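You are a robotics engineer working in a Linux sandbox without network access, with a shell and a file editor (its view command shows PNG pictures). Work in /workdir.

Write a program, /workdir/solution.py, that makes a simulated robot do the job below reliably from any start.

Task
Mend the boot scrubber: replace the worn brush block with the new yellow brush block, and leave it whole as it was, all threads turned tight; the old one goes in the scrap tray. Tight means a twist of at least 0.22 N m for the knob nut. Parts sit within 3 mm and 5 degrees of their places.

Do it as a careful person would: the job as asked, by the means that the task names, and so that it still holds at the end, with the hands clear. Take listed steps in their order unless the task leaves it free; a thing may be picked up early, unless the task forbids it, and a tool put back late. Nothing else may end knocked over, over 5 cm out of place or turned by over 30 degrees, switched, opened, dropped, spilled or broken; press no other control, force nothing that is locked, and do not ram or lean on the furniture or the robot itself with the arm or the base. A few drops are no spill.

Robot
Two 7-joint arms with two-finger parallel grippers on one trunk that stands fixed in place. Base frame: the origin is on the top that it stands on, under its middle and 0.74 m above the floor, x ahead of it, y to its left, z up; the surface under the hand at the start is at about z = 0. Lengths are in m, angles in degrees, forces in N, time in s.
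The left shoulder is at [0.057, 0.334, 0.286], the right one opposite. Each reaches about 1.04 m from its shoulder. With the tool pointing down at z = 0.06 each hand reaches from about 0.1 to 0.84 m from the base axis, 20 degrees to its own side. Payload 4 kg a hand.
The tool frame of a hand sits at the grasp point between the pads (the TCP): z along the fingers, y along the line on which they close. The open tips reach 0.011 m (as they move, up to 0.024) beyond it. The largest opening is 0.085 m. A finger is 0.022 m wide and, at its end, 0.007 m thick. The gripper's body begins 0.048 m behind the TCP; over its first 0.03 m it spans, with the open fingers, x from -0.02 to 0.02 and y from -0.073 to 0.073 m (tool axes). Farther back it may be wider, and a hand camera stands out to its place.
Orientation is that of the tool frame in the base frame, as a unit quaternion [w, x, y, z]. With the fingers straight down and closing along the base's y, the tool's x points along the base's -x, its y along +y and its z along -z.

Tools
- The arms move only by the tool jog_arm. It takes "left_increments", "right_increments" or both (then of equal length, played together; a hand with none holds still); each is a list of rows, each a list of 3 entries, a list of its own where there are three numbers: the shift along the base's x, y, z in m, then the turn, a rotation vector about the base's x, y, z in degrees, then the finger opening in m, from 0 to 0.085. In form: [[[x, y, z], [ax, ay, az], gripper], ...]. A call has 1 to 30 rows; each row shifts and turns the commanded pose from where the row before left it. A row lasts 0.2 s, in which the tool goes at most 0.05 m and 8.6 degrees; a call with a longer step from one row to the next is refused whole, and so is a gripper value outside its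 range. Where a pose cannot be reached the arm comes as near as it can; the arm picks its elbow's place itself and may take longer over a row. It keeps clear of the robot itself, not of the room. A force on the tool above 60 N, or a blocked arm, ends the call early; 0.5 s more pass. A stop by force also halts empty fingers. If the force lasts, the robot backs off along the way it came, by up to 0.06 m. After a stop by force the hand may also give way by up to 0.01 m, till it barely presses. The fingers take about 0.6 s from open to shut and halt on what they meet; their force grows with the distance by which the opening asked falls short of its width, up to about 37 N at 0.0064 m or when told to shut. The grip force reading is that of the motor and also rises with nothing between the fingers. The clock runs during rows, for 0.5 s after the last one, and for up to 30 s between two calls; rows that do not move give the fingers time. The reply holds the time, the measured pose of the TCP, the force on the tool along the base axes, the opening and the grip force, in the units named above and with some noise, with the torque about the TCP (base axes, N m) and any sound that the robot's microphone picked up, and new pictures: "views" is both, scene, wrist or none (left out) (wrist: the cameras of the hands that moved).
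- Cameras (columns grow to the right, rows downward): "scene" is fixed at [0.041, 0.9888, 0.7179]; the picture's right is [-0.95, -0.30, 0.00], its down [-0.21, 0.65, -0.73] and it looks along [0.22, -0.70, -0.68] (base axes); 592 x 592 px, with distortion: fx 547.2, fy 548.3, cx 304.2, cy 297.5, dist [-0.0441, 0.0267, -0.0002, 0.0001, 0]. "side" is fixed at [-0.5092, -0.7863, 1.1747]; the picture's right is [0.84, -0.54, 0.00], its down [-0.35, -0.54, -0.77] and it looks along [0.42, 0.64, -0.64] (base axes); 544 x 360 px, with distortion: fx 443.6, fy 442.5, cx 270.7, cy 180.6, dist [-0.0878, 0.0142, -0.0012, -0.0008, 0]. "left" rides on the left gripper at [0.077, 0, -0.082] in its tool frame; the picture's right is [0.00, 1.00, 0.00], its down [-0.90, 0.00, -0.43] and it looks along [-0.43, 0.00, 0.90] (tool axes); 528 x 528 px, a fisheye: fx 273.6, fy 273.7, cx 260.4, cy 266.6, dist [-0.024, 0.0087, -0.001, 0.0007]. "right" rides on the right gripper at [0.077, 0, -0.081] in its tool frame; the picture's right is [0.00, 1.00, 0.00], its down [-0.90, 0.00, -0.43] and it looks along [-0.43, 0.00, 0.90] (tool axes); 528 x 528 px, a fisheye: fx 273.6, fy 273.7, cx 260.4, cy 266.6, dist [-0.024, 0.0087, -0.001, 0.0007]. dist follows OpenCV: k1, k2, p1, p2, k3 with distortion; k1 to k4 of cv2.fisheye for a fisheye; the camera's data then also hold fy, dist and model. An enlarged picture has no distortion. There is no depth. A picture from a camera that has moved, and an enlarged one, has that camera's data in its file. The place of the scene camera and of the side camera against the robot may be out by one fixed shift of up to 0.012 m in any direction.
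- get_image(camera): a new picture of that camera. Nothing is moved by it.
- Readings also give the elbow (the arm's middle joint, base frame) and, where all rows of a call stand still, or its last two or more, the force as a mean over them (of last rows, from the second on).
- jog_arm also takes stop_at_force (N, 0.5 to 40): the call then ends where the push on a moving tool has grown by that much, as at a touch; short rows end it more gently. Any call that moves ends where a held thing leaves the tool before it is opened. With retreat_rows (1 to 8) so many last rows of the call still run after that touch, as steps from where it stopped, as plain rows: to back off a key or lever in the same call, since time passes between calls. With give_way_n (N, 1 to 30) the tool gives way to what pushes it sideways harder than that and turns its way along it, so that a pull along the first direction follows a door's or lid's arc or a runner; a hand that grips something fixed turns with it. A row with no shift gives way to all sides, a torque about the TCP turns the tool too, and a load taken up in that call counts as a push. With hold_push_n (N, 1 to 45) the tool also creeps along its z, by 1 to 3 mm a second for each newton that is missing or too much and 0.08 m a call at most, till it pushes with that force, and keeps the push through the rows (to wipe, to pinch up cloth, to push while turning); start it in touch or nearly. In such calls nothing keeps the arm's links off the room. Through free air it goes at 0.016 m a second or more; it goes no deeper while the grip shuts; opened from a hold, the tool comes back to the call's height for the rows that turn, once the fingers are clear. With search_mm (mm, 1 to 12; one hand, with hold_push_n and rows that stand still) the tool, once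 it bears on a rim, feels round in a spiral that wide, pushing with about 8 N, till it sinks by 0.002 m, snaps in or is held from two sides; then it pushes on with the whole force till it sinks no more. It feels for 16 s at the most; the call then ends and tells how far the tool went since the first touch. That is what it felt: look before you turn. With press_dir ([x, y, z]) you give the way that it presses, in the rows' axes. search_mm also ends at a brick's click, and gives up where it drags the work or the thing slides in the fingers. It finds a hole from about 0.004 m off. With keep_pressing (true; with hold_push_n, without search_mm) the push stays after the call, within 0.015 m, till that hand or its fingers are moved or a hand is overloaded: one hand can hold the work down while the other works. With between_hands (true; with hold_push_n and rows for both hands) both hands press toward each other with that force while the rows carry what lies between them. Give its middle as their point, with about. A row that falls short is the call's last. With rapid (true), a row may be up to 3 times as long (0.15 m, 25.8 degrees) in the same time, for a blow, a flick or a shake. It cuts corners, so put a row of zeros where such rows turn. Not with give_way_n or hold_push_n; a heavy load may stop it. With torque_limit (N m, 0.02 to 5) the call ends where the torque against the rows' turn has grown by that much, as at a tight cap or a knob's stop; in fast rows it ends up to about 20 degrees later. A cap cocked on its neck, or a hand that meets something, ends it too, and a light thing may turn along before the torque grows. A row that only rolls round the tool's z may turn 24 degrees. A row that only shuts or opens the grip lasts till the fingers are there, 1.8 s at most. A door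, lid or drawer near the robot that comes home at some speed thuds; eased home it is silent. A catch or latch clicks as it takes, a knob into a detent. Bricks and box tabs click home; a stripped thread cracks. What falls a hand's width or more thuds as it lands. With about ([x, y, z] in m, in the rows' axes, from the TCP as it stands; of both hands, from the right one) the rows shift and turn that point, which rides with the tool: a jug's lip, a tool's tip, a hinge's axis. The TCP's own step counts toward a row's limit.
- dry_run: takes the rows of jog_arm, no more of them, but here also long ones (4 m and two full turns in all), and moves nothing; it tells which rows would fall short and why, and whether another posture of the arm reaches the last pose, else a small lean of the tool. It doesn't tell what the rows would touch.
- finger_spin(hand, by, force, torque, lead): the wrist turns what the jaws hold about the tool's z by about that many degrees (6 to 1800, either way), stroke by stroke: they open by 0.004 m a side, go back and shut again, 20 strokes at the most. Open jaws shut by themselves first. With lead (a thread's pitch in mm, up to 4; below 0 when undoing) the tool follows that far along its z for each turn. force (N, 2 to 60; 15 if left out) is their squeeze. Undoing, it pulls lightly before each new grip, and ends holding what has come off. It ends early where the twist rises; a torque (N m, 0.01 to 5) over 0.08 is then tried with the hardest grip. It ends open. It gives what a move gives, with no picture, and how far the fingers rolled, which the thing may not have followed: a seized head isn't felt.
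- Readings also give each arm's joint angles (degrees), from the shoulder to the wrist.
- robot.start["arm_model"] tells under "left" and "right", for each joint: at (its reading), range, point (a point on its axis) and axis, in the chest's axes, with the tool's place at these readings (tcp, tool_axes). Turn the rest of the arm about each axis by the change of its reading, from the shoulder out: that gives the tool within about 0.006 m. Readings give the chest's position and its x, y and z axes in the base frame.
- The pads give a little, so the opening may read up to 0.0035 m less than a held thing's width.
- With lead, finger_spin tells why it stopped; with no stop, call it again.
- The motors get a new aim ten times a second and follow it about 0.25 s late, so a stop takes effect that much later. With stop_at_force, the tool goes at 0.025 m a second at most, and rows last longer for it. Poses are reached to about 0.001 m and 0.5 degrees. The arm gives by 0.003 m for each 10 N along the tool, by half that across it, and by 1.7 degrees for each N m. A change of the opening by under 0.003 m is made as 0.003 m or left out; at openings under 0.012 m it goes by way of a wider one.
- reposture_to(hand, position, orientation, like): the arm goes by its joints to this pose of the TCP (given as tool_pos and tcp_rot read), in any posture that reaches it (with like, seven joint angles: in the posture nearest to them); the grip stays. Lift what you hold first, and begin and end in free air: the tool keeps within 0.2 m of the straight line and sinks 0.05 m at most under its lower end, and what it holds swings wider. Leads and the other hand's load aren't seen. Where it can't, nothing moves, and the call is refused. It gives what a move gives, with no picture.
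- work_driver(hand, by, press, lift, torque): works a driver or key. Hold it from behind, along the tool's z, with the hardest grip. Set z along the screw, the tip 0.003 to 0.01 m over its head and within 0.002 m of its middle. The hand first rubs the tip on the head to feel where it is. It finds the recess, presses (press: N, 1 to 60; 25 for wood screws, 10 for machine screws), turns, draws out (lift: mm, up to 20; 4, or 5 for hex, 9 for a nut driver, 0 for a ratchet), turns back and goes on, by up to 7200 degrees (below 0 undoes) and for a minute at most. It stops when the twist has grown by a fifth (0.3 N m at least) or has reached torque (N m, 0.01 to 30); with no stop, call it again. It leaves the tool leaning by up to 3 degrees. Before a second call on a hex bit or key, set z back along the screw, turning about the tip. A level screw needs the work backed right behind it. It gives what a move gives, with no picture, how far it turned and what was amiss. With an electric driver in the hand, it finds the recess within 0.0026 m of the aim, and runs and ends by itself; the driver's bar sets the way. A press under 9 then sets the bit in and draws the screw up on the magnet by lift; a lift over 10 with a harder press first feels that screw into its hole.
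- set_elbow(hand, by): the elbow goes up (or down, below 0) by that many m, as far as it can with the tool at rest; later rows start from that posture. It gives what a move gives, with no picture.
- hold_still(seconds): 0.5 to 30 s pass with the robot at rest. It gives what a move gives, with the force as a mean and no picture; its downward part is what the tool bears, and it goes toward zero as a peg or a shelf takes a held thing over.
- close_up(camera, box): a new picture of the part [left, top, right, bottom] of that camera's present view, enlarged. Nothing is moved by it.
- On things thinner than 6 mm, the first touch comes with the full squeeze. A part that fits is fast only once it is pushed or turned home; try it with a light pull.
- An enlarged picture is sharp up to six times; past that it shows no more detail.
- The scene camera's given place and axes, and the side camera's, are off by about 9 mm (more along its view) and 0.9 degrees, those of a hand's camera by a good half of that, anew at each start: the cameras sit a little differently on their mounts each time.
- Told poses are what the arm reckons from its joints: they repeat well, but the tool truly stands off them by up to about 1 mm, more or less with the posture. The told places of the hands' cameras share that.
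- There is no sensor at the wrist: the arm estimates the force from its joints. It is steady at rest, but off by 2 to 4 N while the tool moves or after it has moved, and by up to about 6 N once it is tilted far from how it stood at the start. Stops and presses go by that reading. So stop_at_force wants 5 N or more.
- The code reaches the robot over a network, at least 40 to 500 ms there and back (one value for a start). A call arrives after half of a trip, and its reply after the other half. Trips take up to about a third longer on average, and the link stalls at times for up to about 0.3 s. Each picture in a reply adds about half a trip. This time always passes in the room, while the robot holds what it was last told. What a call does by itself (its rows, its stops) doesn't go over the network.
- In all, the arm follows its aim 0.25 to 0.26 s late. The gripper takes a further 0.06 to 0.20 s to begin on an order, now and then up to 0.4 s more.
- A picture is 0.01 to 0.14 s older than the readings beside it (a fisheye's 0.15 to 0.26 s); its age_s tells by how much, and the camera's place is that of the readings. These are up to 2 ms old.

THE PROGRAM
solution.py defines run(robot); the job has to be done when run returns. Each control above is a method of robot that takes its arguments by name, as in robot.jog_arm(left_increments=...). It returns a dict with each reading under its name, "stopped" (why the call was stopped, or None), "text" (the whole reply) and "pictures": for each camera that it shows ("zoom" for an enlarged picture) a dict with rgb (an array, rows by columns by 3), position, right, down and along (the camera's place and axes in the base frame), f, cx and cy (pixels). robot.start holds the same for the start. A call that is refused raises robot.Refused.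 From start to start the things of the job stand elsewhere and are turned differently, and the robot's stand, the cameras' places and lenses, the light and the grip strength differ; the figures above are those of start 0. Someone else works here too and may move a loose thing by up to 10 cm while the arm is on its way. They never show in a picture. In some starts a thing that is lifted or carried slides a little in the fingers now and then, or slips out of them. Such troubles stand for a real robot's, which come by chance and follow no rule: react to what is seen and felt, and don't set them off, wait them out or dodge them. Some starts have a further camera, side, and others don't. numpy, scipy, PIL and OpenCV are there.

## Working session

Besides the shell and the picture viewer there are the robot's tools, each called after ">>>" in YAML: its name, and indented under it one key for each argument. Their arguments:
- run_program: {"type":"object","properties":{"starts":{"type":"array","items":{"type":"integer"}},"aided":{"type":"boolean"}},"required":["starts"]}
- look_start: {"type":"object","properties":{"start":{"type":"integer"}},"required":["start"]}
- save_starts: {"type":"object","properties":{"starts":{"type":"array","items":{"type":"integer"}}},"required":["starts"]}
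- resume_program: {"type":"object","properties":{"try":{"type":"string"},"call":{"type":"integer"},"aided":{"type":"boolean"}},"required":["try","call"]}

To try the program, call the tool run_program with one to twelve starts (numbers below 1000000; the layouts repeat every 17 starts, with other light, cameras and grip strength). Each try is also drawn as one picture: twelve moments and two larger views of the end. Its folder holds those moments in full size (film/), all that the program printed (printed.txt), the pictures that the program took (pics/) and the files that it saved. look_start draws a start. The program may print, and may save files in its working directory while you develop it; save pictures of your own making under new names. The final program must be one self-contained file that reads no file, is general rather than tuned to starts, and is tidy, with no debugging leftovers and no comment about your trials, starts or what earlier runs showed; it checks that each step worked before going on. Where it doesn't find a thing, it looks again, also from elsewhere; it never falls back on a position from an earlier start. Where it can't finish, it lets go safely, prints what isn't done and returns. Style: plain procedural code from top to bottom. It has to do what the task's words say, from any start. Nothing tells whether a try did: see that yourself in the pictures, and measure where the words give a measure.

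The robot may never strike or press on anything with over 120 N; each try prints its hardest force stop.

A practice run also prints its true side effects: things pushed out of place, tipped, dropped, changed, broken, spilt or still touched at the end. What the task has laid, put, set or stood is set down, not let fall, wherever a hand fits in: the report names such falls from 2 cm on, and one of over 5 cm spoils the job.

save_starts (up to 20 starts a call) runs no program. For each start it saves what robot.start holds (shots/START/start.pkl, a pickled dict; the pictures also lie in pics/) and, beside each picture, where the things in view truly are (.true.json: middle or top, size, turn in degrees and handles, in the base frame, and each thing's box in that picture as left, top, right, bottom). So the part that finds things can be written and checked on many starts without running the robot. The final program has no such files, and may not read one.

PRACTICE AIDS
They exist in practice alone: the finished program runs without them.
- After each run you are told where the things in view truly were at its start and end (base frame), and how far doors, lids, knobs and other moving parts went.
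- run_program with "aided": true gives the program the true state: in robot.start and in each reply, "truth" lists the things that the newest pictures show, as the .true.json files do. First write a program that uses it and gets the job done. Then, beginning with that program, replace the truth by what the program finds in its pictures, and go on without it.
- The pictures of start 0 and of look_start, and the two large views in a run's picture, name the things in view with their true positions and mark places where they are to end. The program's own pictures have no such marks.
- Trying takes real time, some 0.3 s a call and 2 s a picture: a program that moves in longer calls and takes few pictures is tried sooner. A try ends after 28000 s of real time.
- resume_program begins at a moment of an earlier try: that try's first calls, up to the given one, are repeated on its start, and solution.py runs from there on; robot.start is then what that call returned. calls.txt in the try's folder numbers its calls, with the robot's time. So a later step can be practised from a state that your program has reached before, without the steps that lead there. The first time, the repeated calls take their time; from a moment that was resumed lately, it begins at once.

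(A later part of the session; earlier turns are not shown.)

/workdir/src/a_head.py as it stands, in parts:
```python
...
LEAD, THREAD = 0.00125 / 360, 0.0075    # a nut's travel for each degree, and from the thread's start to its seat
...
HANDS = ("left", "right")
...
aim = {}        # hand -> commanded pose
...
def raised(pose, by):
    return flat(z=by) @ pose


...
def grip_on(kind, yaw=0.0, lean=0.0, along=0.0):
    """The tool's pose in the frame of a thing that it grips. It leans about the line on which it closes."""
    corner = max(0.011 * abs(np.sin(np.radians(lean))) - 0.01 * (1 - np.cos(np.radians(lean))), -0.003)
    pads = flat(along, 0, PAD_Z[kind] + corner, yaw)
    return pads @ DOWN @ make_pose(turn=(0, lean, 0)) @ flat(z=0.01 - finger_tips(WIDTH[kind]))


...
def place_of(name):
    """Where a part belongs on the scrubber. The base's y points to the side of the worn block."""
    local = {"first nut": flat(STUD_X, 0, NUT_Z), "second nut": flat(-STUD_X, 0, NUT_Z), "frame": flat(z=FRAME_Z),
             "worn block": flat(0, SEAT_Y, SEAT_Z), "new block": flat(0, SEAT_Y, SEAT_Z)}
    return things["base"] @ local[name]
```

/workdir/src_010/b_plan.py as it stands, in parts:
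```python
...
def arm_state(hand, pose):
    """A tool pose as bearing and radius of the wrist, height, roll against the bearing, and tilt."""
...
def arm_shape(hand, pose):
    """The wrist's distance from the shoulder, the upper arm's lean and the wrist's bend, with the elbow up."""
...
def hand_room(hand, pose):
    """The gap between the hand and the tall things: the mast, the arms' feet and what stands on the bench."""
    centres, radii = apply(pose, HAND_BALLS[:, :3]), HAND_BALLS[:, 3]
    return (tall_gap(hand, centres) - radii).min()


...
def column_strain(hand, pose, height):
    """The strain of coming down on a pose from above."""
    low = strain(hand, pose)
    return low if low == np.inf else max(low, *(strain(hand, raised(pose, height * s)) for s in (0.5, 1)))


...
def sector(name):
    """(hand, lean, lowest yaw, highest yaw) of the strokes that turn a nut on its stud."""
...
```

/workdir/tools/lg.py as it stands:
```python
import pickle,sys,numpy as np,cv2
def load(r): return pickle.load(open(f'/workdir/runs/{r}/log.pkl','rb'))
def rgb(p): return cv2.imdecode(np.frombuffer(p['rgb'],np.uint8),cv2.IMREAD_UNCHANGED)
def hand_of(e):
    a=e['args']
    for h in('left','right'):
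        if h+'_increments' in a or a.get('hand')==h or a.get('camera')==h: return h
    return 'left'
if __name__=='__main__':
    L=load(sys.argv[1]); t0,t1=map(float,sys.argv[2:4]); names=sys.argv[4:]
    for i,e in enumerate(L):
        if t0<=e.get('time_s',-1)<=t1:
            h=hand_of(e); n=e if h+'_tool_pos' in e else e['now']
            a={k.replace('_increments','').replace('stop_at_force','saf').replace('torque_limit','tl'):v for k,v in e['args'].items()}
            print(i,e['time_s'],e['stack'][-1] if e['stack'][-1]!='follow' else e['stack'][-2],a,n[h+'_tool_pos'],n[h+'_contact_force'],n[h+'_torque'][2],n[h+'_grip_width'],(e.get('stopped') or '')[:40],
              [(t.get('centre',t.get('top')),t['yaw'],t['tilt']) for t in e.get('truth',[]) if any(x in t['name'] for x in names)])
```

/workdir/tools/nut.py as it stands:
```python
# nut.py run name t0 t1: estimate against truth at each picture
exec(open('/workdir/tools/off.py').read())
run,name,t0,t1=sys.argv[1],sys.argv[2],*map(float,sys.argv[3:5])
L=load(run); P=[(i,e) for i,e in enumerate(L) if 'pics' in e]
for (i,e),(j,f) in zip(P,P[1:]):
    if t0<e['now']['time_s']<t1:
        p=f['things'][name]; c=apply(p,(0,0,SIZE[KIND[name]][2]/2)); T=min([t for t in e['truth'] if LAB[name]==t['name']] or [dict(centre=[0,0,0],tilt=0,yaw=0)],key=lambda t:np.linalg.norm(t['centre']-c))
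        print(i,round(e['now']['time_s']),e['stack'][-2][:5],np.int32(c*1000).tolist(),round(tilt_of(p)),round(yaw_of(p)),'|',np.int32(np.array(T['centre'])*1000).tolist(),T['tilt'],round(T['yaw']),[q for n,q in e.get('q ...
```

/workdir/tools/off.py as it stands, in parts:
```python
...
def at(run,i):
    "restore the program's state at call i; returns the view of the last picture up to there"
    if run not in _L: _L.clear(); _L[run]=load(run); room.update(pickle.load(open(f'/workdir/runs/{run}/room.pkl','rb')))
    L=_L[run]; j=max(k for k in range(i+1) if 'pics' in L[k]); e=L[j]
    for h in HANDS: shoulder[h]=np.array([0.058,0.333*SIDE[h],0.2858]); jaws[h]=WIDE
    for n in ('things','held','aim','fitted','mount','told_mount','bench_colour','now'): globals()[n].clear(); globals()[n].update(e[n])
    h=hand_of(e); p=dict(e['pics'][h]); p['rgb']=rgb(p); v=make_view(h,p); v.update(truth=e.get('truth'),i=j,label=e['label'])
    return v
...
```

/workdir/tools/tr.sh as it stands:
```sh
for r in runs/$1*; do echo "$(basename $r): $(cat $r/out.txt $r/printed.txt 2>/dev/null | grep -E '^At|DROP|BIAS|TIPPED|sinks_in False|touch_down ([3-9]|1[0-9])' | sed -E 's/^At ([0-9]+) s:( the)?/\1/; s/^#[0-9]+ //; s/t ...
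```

>>> run_program:
  starts: [68,69,70,71,75,76,77,79,81,82,83,84]
  aided: true

```text
start 68: the program ran to its end; ended at 987 s after 508 calls; force stops 0; side effects: none; picture: runs/016_start68/film.png
truly, at the start (base frame, m): scrubber base middle [0.254, 0.218, 0.021], turned -91.0 degrees; yellow brush block middle [0.293, 0.217, 0.029], turned -91.0 degrees; yellow brush block middle [0.173, -0.063, 0.022], turned -10.0 degrees; clamp frame middle [0.254, 0.218, 0.048], turned -91.0 degrees; knob nut middle [0.256, 0.34, 0.045], turned -91.0 degrees; knob nut middle [0.252, 0.096, 0.045], turned -91.0 degrees; worn brush block middle [0.215, 0.219, 0.029], turned -91.0 degrees; scrap tray top [0.21, 0.595, 0.004], turned -90.0 degrees; leaflet middle [0.544, 0.233, 0.133], turned -94.0 degrees; scrap tray middle [0.21, 0.595, 0.018], turned -90.0 degrees
truly, at the end (base frame, m): scrubber base middle [0.253, 0.218, 0.021], turned -91.0 degrees; yellow brush block middle [0.292, 0.217, 0.029], turned -91.0 degrees; yellow brush block middle [0.214, 0.219, 0.029], turned 88.0 degrees; clamp frame middle [0.252, 0.218, 0.048], turned -91.0 degrees; knob nut middle [0.256, 0.34, 0.045], turned 164.0 degrees; knob nut middle [0.25, 0.096, 0.045], turned 26.0 degrees; worn brush block middle [0.208, 0.596, 0.026], turned 90.0 degrees; scrap tray top [0.21, 0.595, 0.004], turned -90.0 degrees; scrap tray middle [0.21, 0.595, 0.018], turned -90.0 degrees
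The scrubber is mended.

start 69: the program ran to its end; ended at 1065 s after 571 calls; force stops 0; side effects: none; picture: runs/016_start69/film.png
truly, at the start (base frame, m): scrubber base middle [0.361, 0.063, 0.021], turned 167.0 degrees; yellow brush block middle [0.352, 0.025, 0.029], turned 167.0 degrees; yellow brush block middle [0.058, 0.153, 0.022], turned 94.0 degrees; clamp frame middle [0.361, 0.063, 0.048], turned 167.0 degrees; knob nut middle [0.479, 0.035, 0.045], turned 167.0 degrees; knob nut middle [0.242, 0.091, 0.045], turned 167.0 degrees; worn brush block middle [0.37, 0.101, 0.029], turned 167.0 degrees; scrap tray top [0.745, 0.09, 0.004], turned 180.0 degrees; leaflet middle [0.368, -0.216, 0.133], turned 169.0 degrees; scrap tray middle [0.745, 0.09, 0.018], turned 180.0 degrees
truly, at the end (base frame, m): scrubber base middle [0.361, 0.064, 0.021], turned 167.0 degrees; yellow brush block middle [0.352, 0.026, 0.029], turned 167.0 degrees; yellow brush block middle [0.369, 0.103, 0.029], turned -13.0 degrees; clamp frame middle [0.361, 0.064, 0.048], turned 167.0 degrees; knob nut middle [0.479, 0.036, 0.045], turned 153.0 degrees; knob nut middle [0.242, 0.092, 0.045], turned 113.0 degrees; worn brush block middle [0.747, 0.09, 0.026], turned 180.0 degrees; scrap tray top [0.745, 0.09, 0.004], turned 180.0 degrees; recorder lid middle [0.075, -0.77, 0.021], turned 0.0 degrees; leaflet middle [0.38, -0.536, 0.133], turned 0.0 degrees; recorder case middle [0.35, -0.922, 0.025], turned 0.0 degrees; cell board middle [0.085, -0.935, 0.011], turned 0.0 degrees
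The scrubber is mended.

start 70: the program ran to its end; ended at 1079 s after 537 calls; force stops 0; side effects: none; picture: runs/016_start70/film.png
truly, at the start (base frame, m): scrubber base middle [0.292, 0.323, 0.021], turned -114.0 degrees; yellow brush block middle [0.327, 0.307, 0.029], turned -114.0 degrees; yellow brush block middle [0.175, -0.046, 0.022], turned 147.0 degrees; clamp frame middle [0.292, 0.323, 0.048], turned -114.0 degrees; knob nut middle [0.342, 0.435, 0.045], turned -114.0 degrees; knob nut middle [0.242, 0.212, 0.045], turned -114.0 degrees; worn brush block middle [0.256, 0.339, 0.029], turned -114.0 degrees; scrap tray top [0.26, 0.645, 0.004], turned -90.0 degrees; leaflet middle [0.612, 0.243, 0.133], turned -87.0 degrees; scrap tray middle [0.26, 0.645, 0.018], turned -90.0 degrees; repair log book middle [0.32, -0.285, 0.009], turned -93.0 degrees
truly, at the end (base frame, m): scrubber base middle [0.292, 0.324, 0.021], turned -114.0 degrees; yellow brush block middle [0.327, 0.308, 0.029], turned -114.0 degrees; yellow brush block middle [0.256, 0.339, 0.029], turned -114.0 degrees; clamp frame middle [0.291, 0.324, 0.048], turned -114.0 degrees; knob nut middle [0.341, 0.435, 0.045], turned 163.0 degrees; knob nut middle [0.242, 0.212, 0.045], turned -164.0 degrees; worn brush block middle [0.261, 0.645, 0.026], turned -91.0 degrees; scrap tray top [0.26, 0.645, 0.004], turned -90.0 degrees; scrap tray middle [0.26, 0.645, 0.018], turned -90.0 degrees
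The scrubber is mended.

start 71: the program ran to its end; ended at 1255 s after 556 calls; force stops 0; side effects: none; picture: runs/016_start71/film.png
truly, at the start (base frame, m): scrubber base middle [0.259, 0.257, 0.021], turned -108.0 degrees; yellow brush block middle [0.296, 0.245, 0.029], turned -108.0 degrees; yellow brush block middle [0.257, -0.105, 0.022], turned 90.0 degrees; clamp frame middle [0.259, 0.257, 0.048], turned -108.0 degrees; knob nut middle [0.296, 0.373, 0.045], turned -108.0 degrees; knob nut middle [0.221, 0.141, 0.045], turned -108.0 degrees; worn brush block middle [0.222, 0.269, 0.029], turned -108.0 degrees; scrap tray top [0.26, 0.595, 0.004], turned -90.0 degrees; scrap tray middle [0.26, 0.595, 0.018], turned -90.0 degrees; leaflet middle [0.58, 0.323, 0.133], turned -85.0 degrees; repair log book middle [0.32, -0.335, 0.009], turned -93.0 degrees
truly, at the end (base frame, m): scrubber base middle [0.259, 0.257, 0.021], turned -108.0 degrees; yellow brush block middle [0.296, 0.245, 0.029], turned -108.0 degrees; yellow brush block middle [0.221, 0.268, 0.029], turned 72.0 degrees; clamp frame middle [0.259, 0.258, 0.048], turned -108.0 degrees; knob nut middle [0.378, 0.441, 0.016], turned 17.0 degrees; knob nut middle [0.221, 0.141, 0.045], turned -75.0 degrees; worn brush block middle [0.257, 0.596, 0.026], turned 90.0 degrees; scrap tray top [0.26, 0.595, 0.004], turned -90.0 degrees; scrap tray middle [0.26, 0.595, 0.018], turned -90.0 degrees
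Not done: screw on the first nut; tighten the first nut; tighten the second nut; check the first nut

start 75: the program ran to its end; ended at 1062 s after 547 calls; force stops 0; side effects: none; picture: runs/016_start75/film.png
truly, at the start (base frame, m): scrubber base middle [0.192, -0.09, 0.021], turned -101.0 degrees; yellow brush block middle [0.23, -0.098, 0.029], turned -101.0 degrees; yellow brush block middle [0.253, -0.403, 0.022], turned -17.0 degrees; clamp frame middle [0.192, -0.09, 0.048], turned -101.0 degrees; knob nut middle [0.215, 0.029, 0.045], turned -101.0 degrees; knob nut middle [0.168, -0.21, 0.045], turned -101.0 degrees; worn brush block middle [0.153, -0.083, 0.029], turned -101.0 degrees; scrap tray top [0.21, 0.245, 0.004], turned -90.0 degrees; leaflet middle [0.52, -0.062, 0.133], turned -83.0 degrees; leaflet middle [0.836, -0.12, 0.133], turned 90.0 degrees
truly, at the end (base frame, m): scrubber base middle [0.192, -0.09, 0.021], turned -101.0 degrees; yellow brush block middle [0.23, -0.098, 0.029], turned -101.0 degrees; yellow brush block middle [0.153, -0.083, 0.029], turned 79.0 degrees; clamp frame middle [0.191, -0.091, 0.048], turned -101.0 degrees; knob nut middle [0.215, 0.029, 0.045], turned -142.0 degrees; knob nut middle [0.168, -0.21, 0.045], turned -104.0 degrees; worn brush block middle [0.211, 0.246, 0.026], turned -90.0 degrees; scrap tray top [0.21, 0.245, 0.004], turned -90.0 degrees; repair log book middle [0.27, -0.685, 0.009], turned -93.0 degrees
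The scrubber is mended.

start 76: the program ran to its end; ended at 1125 s after 571 calls; force stops 0; side effects: none; picture: runs/016_start76/film.png
truly, at the start (base frame, m): scrubber base middle [0.184, -0.064, 0.021], turned -74.0 degrees; yellow brush block middle [0.222, -0.053, 0.029], turned -74.0 degrees; yellow brush block middle [0.219, -0.405, 0.022], turned -141.0 degrees; clamp frame middle [0.184, -0.064, 0.048], turned -74.0 degrees; knob nut middle [0.151, 0.053, 0.045], turned -74.0 degrees; knob nut middle [0.218, -0.181, 0.045], turned -74.0 degrees; worn brush block middle [0.147, -0.075, 0.029], turned -74.0 degrees; scrap tray top [0.26, 0.295, 0.004], turned -90.0 degrees; leaflet middle [0.555, -0.201, 0.133], turned -94.0 degrees; leaflet middle [0.886, -0.07, 0.133], turned 90.0 degrees; repair log book middle [0.32, -0.635, 0.009], turned -93.0 degrees
truly, at the end (base frame, m): scrubber base middle [0.185, -0.064, 0.021], turned -74.0 degrees; yellow brush block middle [0.222, -0.054, 0.029], turned -75.0 degrees; yellow brush block middle [0.148, -0.075, 0.029], turned 105.0 degrees; clamp frame middle [0.184, -0.065, 0.048], turned -74.0 degrees; knob nut middle [0.152, 0.053, 0.045], turned 176.0 degrees; knob nut middle [0.218, -0.182, 0.045], turned -20.0 degrees; worn brush block middle [0.261, 0.3, 0.026], turned -90.0 degrees; scrap tray top [0.26, 0.295, 0.004], turned -90.0 degrees; repair log book middle [0.32, -0.635, 0.009], turned -93.0 degrees
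The scrubber is mended.

start 77: the program ran to its end; ended at 968 s after 424 calls; force stops 0; side effects: none; picture: runs/016_start77/film.png
truly, at the start (base frame, m): scrubber base middle [0.368, 0.143, 0.021], turned 140.0 degrees; yellow brush block middle [0.343, 0.113, 0.029], turned 140.0 degrees; yellow brush block middle [0.103, 0.126, 0.022], turned -71.0 degrees; clamp frame middle [0.368, 0.143, 0.048], turned 140.0 degrees; knob nut middle [0.461, 0.064, 0.045], turned 140.0 degrees; knob nut middle [0.275, 0.222, 0.045], turned 140.0 degrees; worn brush block middle [0.394, 0.173, 0.029], turned 140.0 degrees; scrap tray top [0.745, 0.09, 0.004], turned 180.0 degrees; leaflet middle [0.481, -0.232, 0.133], turned -166.0 degrees
truly, at the end (base frame, m): scrubber base middle [0.368, 0.143, 0.021], turned 140.0 degrees; yellow brush block middle [0.343, 0.113, 0.029], turned 140.0 degrees; yellow brush block middle [0.394, 0.172, 0.029], turned -41.0 degrees; clamp frame middle [0.369, 0.143, 0.048], turned 140.0 degrees; knob nut middle [0.509, -0.065, 0.016], turned -121.0 degrees; knob nut middle [0.275, 0.222, 0.045], turned 148.0 degrees; worn brush block middle [0.746, 0.09, 0.026], turned -180.0 degrees; scrap tray top [0.745, 0.09, 0.004], turned 180.0 degrees; recorder lid middle [0.075, -0.77, 0.021], turned 0.0 degrees; leaflet middle [0.38, -0.536, 0.133], turned 0.0 degrees; recorder case middle [0.35, -0.922, 0.025], turned 0.0 degrees; cell board middle [0.085, -0.935, 0.011], turned 0.0 degrees
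Not done: screw on the first nut; tighten the first nut; tighten the second nut; check the first nut

start 79: the program ran to its end; ended at 1190 s after 600 calls; force stops 0; side effects: none; picture: runs/016_start79/film.png
truly, at the start (base frame, m): scrubber base middle [0.256, 0.32, 0.021], turned -66.0 degrees; yellow brush block middle [0.292, 0.335, 0.029], turned -66.0 degrees; yellow brush block middle [0.126, -0.016, 0.022], turned 71.0 degrees; clamp frame middle [0.256, 0.32, 0.048], turned -66.0 degrees; knob nut middle [0.207, 0.432, 0.045], turned -66.0 degrees; knob nut middle [0.304, 0.208, 0.045], turned -66.0 degrees; worn brush block middle [0.22, 0.304, 0.029], turned -66.0 degrees; scrap tray top [0.31, 0.645, 0.004], turned -90.0 degrees; scrap tray middle [0.31, 0.645, 0.018], turned -90.0 degrees; leaflet middle [0.541, 0.361, 0.133], turned -88.0 degrees; repair log book middle [0.37, -0.285, 0.009], turned -93.0 degrees
truly, at the end (base frame, m): scrubber base middle [0.254, 0.319, 0.021], turned -66.0 degrees; yellow brush block middle [0.289, 0.335, 0.029], turned -66.0 degrees; yellow brush block middle [0.218, 0.305, 0.029], turned 114.0 degrees; clamp frame middle [0.254, 0.32, 0.048], turned -66.0 degrees; knob nut middle [0.205, 0.431, 0.045], turned 5.0 degrees; knob nut middle [0.302, 0.208, 0.045], turned -68.0 degrees; worn brush block middle [0.308, 0.648, 0.026], turned 89.0 degrees; scrap tray top [0.31, 0.645, 0.004], turned -90.0 degrees; scrap tray middle [0.31, 0.645, 0.018], turned -90.0 degrees
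The scrubber is mended.

start 81: the program ran to its end; ended at 1098 s after 586 calls; force stops 0; side effects: none; picture: runs/016_start81/film.png
truly, at the start (base frame, m): scrubber base middle [0.403, 0.169, 0.021], turned 169.0 degrees; yellow brush block middle [0.396, 0.131, 0.029], turned 169.0 degrees; yellow brush block middle [0.11, -0.036, 0.022], turned -73.0 degrees; clamp frame middle [0.403, 0.169, 0.048], turned 169.0 degrees; knob nut middle [0.523, 0.147, 0.045], turned 169.0 degrees; knob nut middle [0.283, 0.192, 0.045], turned 169.0 degrees; worn brush block middle [0.41, 0.208, 0.029], turned 169.0 degrees; scrap tray top [0.745, 0.09, 0.004], turned 180.0 degrees; leaflet middle [0.479, -0.23, 0.133], turned -165.0 degrees
truly, at the end (base frame, m): scrubber base middle [0.403, 0.169, 0.021], turned 169.0 degrees; yellow brush block middle [0.396, 0.131, 0.029], turned 169.0 degrees; yellow brush block middle [0.41, 0.208, 0.029], turned -11.0 degrees; clamp frame middle [0.404, 0.17, 0.048], turned 169.0 degrees; knob nut middle [0.523, 0.147, 0.045], turned 142.0 degrees; knob nut middle [0.283, 0.192, 0.045], turned -17.0 degrees; worn brush block middle [0.745, 0.089, 0.026], turned 180.0 degrees; scrap tray top [0.745, 0.09, 0.004], turned 180.0 degrees; recorder lid middle [0.075, -0.77, 0.021], turned 0.0 degrees; leaflet middle [0.38, -0.536, 0.133], turned 0.0 degrees; recorder case middle [0.35, -0.922, 0.025], turned 0.0 degrees; cell board middle [0.085, -0.935, 0.011], turned 0.0 degrees
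The scrubber is mended.

start 82: the program ran to its end; ended at 1162 s after 536 calls; force stops 0; side effects: none; picture: runs/016_start82/film.png
truly, at the start (base frame, m): scrubber base middle [0.211, 0.129, 0.021], turned -97.0 degrees; yellow brush block middle [0.25, 0.124, 0.029], turned -97.0 degrees; yellow brush block middle [0.169, -0.142, 0.022], turned 40.0 degrees; clamp frame middle [0.211, 0.129, 0.048], turned -97.0 degrees; knob nut middle [0.227, 0.25, 0.045], turned -97.0 degrees; knob nut middle [0.196, 0.008, 0.045], turned -97.0 degrees; worn brush block middle [0.173, 0.134, 0.029], turned -97.0 degrees; scrap tray top [0.21, 0.545, 0.004], turned -90.0 degrees; leaflet middle [0.505, 0.24, 0.133], turned -78.0 degrees; scrap tray middle [0.21, 0.545, 0.018], turned -90.0 degrees
truly, at the end (base frame, m): scrubber base middle [0.211, 0.129, 0.021], turned -97.0 degrees; yellow brush block middle [0.25, 0.124, 0.029], turned -97.0 degrees; yellow brush block middle [0.173, 0.134, 0.029], turned 83.0 degrees; clamp frame middle [0.211, 0.13, 0.048], turned -98.0 degrees; knob nut middle [0.227, 0.25, 0.045], turned 149.0 degrees; knob nut middle [0.196, 0.008, 0.045], turned -80.0 degrees; worn brush block middle [0.215, 0.546, 0.026], turned 90.0 degrees; scrap tray top [0.21, 0.545, 0.004], turned -90.0 degrees; scrap tray middle [0.21, 0.545, 0.018], turned -90.0 degrees
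The scrubber is mended.

start 83: the program ran to its end; ended at 1375 s after 661 calls; force stops 0; side effects: none; picture: runs/016_start83/film.png
truly, at the start (base frame, m): scrubber base middle [0.236, 0.276, 0.021], turned -89.0 degrees; yellow brush block middle [0.275, 0.277, 0.029], turned -89.0 degrees; yellow brush block middle [0.21, 0.004, 0.022], turned 158.0 degrees; clamp frame middle [0.236, 0.276, 0.048], turned -89.0 degrees; knob nut middle [0.233, 0.398, 0.045], turned -89.0 degrees; knob nut middle [0.239, 0.154, 0.045], turned -89.0 degrees; worn brush block middle [0.197, 0.275, 0.029], turned -89.0 degrees; scrap tray top [0.21, 0.645, 0.004], turned -90.0 degrees; leaflet middle [0.512, 0.256, 0.133], turned -76.0 degrees; scrap tray middle [0.21, 0.645, 0.018], turned -90.0 degrees; repair log book middle [0.27, -0.285, 0.009], turned -93.0 degrees
truly, at the end (base frame, m): scrubber base middle [0.236, 0.276, 0.021], turned -89.0 degrees; yellow brush block middle [0.274, 0.277, 0.029], turned -89.0 degrees; yellow brush block middle [0.197, 0.275, 0.029], turned -89.0 degrees; clamp frame middle [0.235, 0.276, 0.048], turned -89.0 degrees; knob nut middle [0.233, 0.398, 0.045], turned -136.0 degrees; knob nut middle [0.238, 0.154, 0.045], turned -169.0 degrees; worn brush block middle [0.215, 0.646, 0.026], turned 90.0 degrees; scrap tray top [0.21, 0.645, 0.004], turned -90.0 degrees; scrap tray middle [0.21, 0.645, 0.018], turned -90.0 degrees
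The scrubber is mended.

start 84: the program ran to its end; ended at 515 s after 206 calls; force stops 0; side effects: none; picture: runs/016_start84/film.png
truly, at the start (base frame, m): scrubber base middle [0.231, -0.023, 0.021], turned -43.0 degrees; yellow brush block middle [0.258, 0.005, 0.029], turned -43.0 degrees; yellow brush block middle [0.226, -0.301, 0.022], turned 131.0 degrees; clamp frame middle [0.231, -0.023, 0.048], turned -43.0 degrees; knob nut middle [0.142, 0.06, 0.045], turned -43.0 degrees; knob nut middle [0.32, -0.107, 0.045], turned -43.0 degrees; worn brush block middle [0.204, -0.052, 0.029], turned -43.0 degrees; scrap tray top [0.26, 0.295, 0.004], turned -90.0 degrees; leaflet middle [0.578, -0.152, 0.133], turned -85.0 degrees; scrap tray middle [0.26, 0.295, 0.018], turned -90.0 degrees
truly, at the end (base frame, m): scrubber base middle [0.231, -0.023, 0.021], turned -43.0 degrees; yellow brush block middle [0.258, 0.005, 0.029], turned -43.0 degrees; yellow brush block middle [0.226, -0.301, 0.022], turned 131.0 degrees; clamp frame middle [0.231, -0.023, 0.048], turned -43.0 degrees; knob nut middle [0.3, 0.12, 0.016], turned -17.0 degrees; knob nut middle [0.289, -0.195, 0.02], turned -96.0 degrees; worn brush block middle [0.204, -0.052, 0.029], turned -43.0 degrees; scrap tray top [0.26, 0.295, 0.004], turned -90.0 degrees; repair log book middle [0.32, -0.635, 0.009], turned -93.0 degrees
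Not done: take off the second nut; take off the frame; scrap the worn block; fit the new block; fit the frame; screw on the second nut; screw on the f
```

```bash
cd /workdir; bash tools/tr.sh 016; python3 tools/tq3.py 016 | sed -E 's/[0-9.]+\.\.[0-9.]+//g'
```

```text
016_start68: 
016_start69: 
016_start70: 
016_start71: 841 N1 sits askew in the fingers.|897 N1 sits askew in the fingers.|914s TD 4.7|951 N1 sits askew in the fingers.|1006 N1 sits askew in the fingers.|1062 N1 sits askew in the fingers.|1079s TD 4.6|1117 N1 sits askew in the fingers.|1171 N1 sits askew in the fingers.|1225 N1 sits askew in the fingers.
016_start75: 
016_start76: 493 left hand has no free way.
016_start77: 446s TD 4.8|DROP N1|782 N1 has slipped.|814 N1 NW|844 N1 NW|897 N1 needs another grip.|951 N1 needs another grip.|968 no hand can take the N1.|968 no hand can take the N1.|968 no hand can take the N1.
016_start79: 
016_start81: TIPPED 81|505s TD 4.9|593 N2 needs another grip.
016_start82: 
016_start83: 521s TD 4.8|570s TD 14.8|588s sinks_in False 14.6|601s TD 6.1|618s sinks_in False 6.3|630s TD 4.8|647s sinks_in False 4.2|649 new block does not go into its place.|661s TD 10.9|740 frame has slipped.|766 frame has moved.|790 frame NW
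016_start84: DROP N2|367 N2 has slipped.|400 N2 NW|422 N2 NW|439 N2 NW|455 N2 NW|471 N2 NW|488 N2 NW|504 N2 NW
68 fir  ->  n=2235 max2235 | sec  ->  n=2217 max2217 |
69 fir  ->  n=2248 max2248 | sec  ->  n=2231 max2231 |
70 fir  ->  n=2246 max2246 | sec  ->  n=2215 max2215 |
71 fir  sec  ->  n=2140 max2140 |
75 fir  ->  n=2233 max2233 | sec  ->  n=2206 max2206 |
76 fir  ->  n=2241 max2241 | sec  ->  n=2210 max2210 |
77 fir  sec  ->  n=2138 max2138 |
79 fir  ->  n=2222 max2222 | sec  ->  n=2233 max2233 |
81 fir  ->  n=2242 max2242 | sec  ->  n=2221 max2221 |
82 fir  ->  n=2233 max2233 | sec  ->  n=2218 max2218 |
83 fir  ->  n=2231 max2231 | sec  ->  n=2226 max2226 |
84 fir  sec 
```

```bash
cd /workdir && cat tools/o.sh; bash tools/o.sh 016_start71 815 900; echo; bash tools/o.sh 016_start83 530 800; echo; python3 tools/nut.py 016_start84 'second nut' 360 460; python3 tools/nut.py 016_start77 'first nut' 780 970
```

```text
# o.sh run t0 t1
awk -v a=$2 -v b=$3 '{t=$2+0; if(t>=a&&t<=b) print}' runs/$1/out.txt | sed -E 's/ +/ /g; s/\[ /[/g; s/see_load/SL/; s/reach_round/RR/; s/touch_down/TD/; s/ grip//; s/ pitch/ p/; s/True/T/; s/False/F/' | paste -sd'|' | fold -w 4000
#359 829s RR first nut left [0.34, 70.86, -0.05]|#365 841s SL T q0.67 [0. -0. 31.7] p 1.3|At 841 s: the first nut sits askew in the fingers.|#369 851s SL T q0.77 [-0. -0. 31.6] p 0.0|#372 858s TD 0.2|#384 887s RR first nut left [0.34, 70.89, -0.0]|#390 897s SL T q0.0 [-0. -0.1 30.8] p 1.7|At 897 s: the first nut sits askew in the fingers.

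#237 545s RR new block right [0.37, -87.34, -0.01]|#243 555s SL F q0.0 [-0.2 -0. 25.4] p 0.0|#245 563s SL T q0.93 [-0.2 0.2 25.2] p 0.5|#247 565s SL T q0.93 [-0.1 0.1 25.2] p 0.7|#249 567s SL T q0.93 [-0.1 0.1 25.3] p 0.4|#251 570s TD 14.8|#252 588s sinks_in F 14.6|#254 590s SL T q0.91 [-0.7 -0.1 30.1] p 7.2|#256 591s SL T q0.91 [-0.5 -0. 31.5] p 1.0|#258 593s SL T q0.89 [-0.2 0. 33.2] p 1.3|#260 594s SL T q0.92 [0.1 0. 34.3] p 1.0|#264 601s TD 6.1|#265 618s sinks_in F 6.3|#267 620s SL T q0.88 [-1.6 0.1 36.2] p 3.5|#269 622s SL T q0.9 [-1.5 0. 36.5] p 0.0|#271 623s SL T q0.91 [-1.5 0. 36.6] p 0.8|#273 625s SL T q0.91 [-1.5 -0. 36.8] p 0.1|#276 630s TD 4.8|#277 647s sinks_in F 4.2|At 649 s: the new block does not go into its place.|#284 661s TD 10.9|#298 695s RR new block right [0.35, -62.27, -0.01]|#304 704s SL T q0.86 [-0.1 0. 25.4] p 0.5|#306 707s SL T q0.93 [-0.1 0.1 25.4] p 0.5|#308 709s SL T q0.93 [-0.1 0.2 25.3] p 0.3|#310 711s SL T q0.91 [-0.1 0.1 25.4] p 0.0|#313 716s TD -0.3|#313 716s sinks_in T -0.3|#323 734s RR frame right [0.52, -29.37, 0.03]|At 740 s: the frame has slipped.|#336 766s track frame F 0.0|At 766 s: the frame has moved.|#344 790s track frame F 0.05|#344 790s search frame T|At 790 s: the frame is not where it was.

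175 400 find [288, -195, 26] 180 180 | [289, -195, 20] 161 -96 [0.0, 0.61]
180 422 find [282, -189, 15] 81 -48 | [289, -195, 20] 161 -96 [0.51]
184 439 find [285, -188, 15] 81 -60 | [289, -195, 20] 161 -96 [0.46]
188 455 find [280, -188, 15] 81 -46 | [289, -195, 20] 161 -96 [0.52]
371 814 find [521, -3, 15] 81 116 | [524, 4, 16] 90 89 [0.51]
377 844 find [524, 4, 15] 81 179 | [524, 4, 16] 90 89 [0.9]
383 871 find [524, 3, 15] 81 179 | [524, 4, 16] 90 89 [0.72]
385 874 reach [523, 3, 15] 81 180 | [524, 4, 16] 90 89 [0.72]
391 886 set_a [520, -20, 16] 0 0 | [522, -17, 47] 49 -177 []
397 897 find [513, -25, 15] 81 -121 | [513, -27, 16] 90 148 [0.83]
403 923 find [514, -26, 15] 81 -121 | [513, -27, 16] 90 148 [0.66]
405 927 reach [513, -27, 15] 81 -121 | [513, -27, 16] 90 148 [0.66]
411 940 set_a [500, -59, 16] 0 0 | [497, -58, 48] 49 -88 []
```

```bash
cd /workdir && cat > /tmp/t11.py <<'E'
exec(open('/workdir/tools/off.py').read())
v=at('016_start71',365); h='left'
s=pickle.load(open('/workdir/shots/3/start.pkl','rb')); print([s['arm_model'][h]['point'][0]])
print(arm_state(h,aim[h]),arm_shape(h,aim[h]),hand_room(h,aim[h]))
P=place_of('first nut')
for hh in HANDS:
  for lean in (0,8,15,22):
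    r=[(round(column_strain(hh,raised(P,THREAD)@grip_on('nut',y,s*lean),0.036),2),y,s) for y in range(0,360,30) for s in (1,-1)]; b=min(r)
    print(hh,lean,b,np.round(arm_shape(hh,raised(P,THREAD)@grip_on('nut',b[1],b[2]*lean)),3))
print(sector('first nut'))
E
python3 /tmp/t11.py; python3 tools/lg.py 016_start83 563 590 yellow base | cut -c1-330
```

```text
[[0.06, 0.33, -0.1283]]
[  9.76   0.24   0.1  -27.6   -0.08   0.12  -0.  ] (np.float64(0.2731194059726372), np.float64(13.760396509704044), np.float64(26.630577635580153)) 0.08563453348751465
left 0 (np.float64(0.86), 270, -1) [ 0.26 21.07 16.73]
left 8 (np.float64(0.0), 270, -1) [ 0.3  24.08 28.1 ]
left 15 (np.float64(0.0), 270, -1) [ 0.33 27.69 37.32]
left 22 (np.float64(0.0), 270, -1) [ 0.36 31.89 45.97]
right 0 (inf, 0, -1) [ 0.75 82.99 97.35]
right 8 (np.float64(0.94), 0, 1) [ 0.71 68.72 70.47]
right 15 (np.float64(0.0), 0, 1) [ 0.67 61.53 53.05]
right 22 (np.float64(0.0), 0, 1) [ 0.63 56.9  37.76]
('left', 0, np.float64(-95.5009768524288), np.float64(114.4990231475712))
244 563.3 steer {'right': 8} [0.198, 0.2739, 0.0628] [-1.6, -2.2, -2.8] 0.24 0.0499  [([0.235, 0.276, 0.021], -88.0, 0), ([0.274, 0.277, 0.029], -88.0, 0), ([0.198, 0.274, 0.059], -88.0, 0)]
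246 565.0 steer {'right': 3} [0.197, 0.275, 0.0535] [-0.7, -1.8, -0.9] 0.31 0.0499  [([0.235, 0.276, 0.021], -88.0, 0), ([0.274, 0.277, 0.029], -88.0, 0), ([0.197, 0.275, 0.05], -88.0, 0)]
248 566.6 steer {'right': 2} [0.1975, 0.2742, 0.0489] [-2.7, -0.7, -0.5] 0.19 0.0499  [([0.235, 0.276, 0.021], -88.0, 0), ([0.274, 0.277, 0.029], -88.0, 0), ([0.197, 0.274, 0.045], -89.0, 1)]
250 568.9 steer {'right': 2} [0.1973, 0.276, 0.0471] [-1.2, 0.1, 5.5] -0.23 0.0419  [([0.235, 0.276, 0.021], -88.0, 0), ([0.274, 0.277, 0.029], -88.0, 0), ([0.197, 0.274, 0.029], -88.0, 0)]
251 570.3 feel {'right': 12, 'saf': 9} [0.1973, 0.2757, 0.0471] [-0.6, -0.8, 0.9] 0.05 0.0419 stopped in row 4 (right hand): the force [([0.235, 0.276, 0.021], -88.0, 0), ([0.274, 0.277, 0.029], -88.0, 0), ([0.197, 0.274, 0.029], -88.0, 0)]
252 587.6 sinks_in {'right': 5, 'hold_push_n': 8, 'search_mm': 4, 'press_dir': [0, 0, -1]} [0.1964, 0.2758, 0.0469] [-0.7, 1.2, 3.2] 0.04 0.0422  [([0.235, 0.276, 0.021], -88.0, 0), ([0.274, 0.277, 0.029], -88.0, 0), ([0.196, 0.274, 0.029], -88.0, 0)]
253 589.5 feel {'right': 6, 'saf': 14} [0.197, 0.273, 0.0732] [-1.9, -1.2, -1.9] -0.02 0.0419  [([0.235, 0.276, 0.021], -88.0, 0), ([0.274, 0.277, 0.029], -88.0, 0), ([0.197, 0.271, 0.055], -89.0, 0)]
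```

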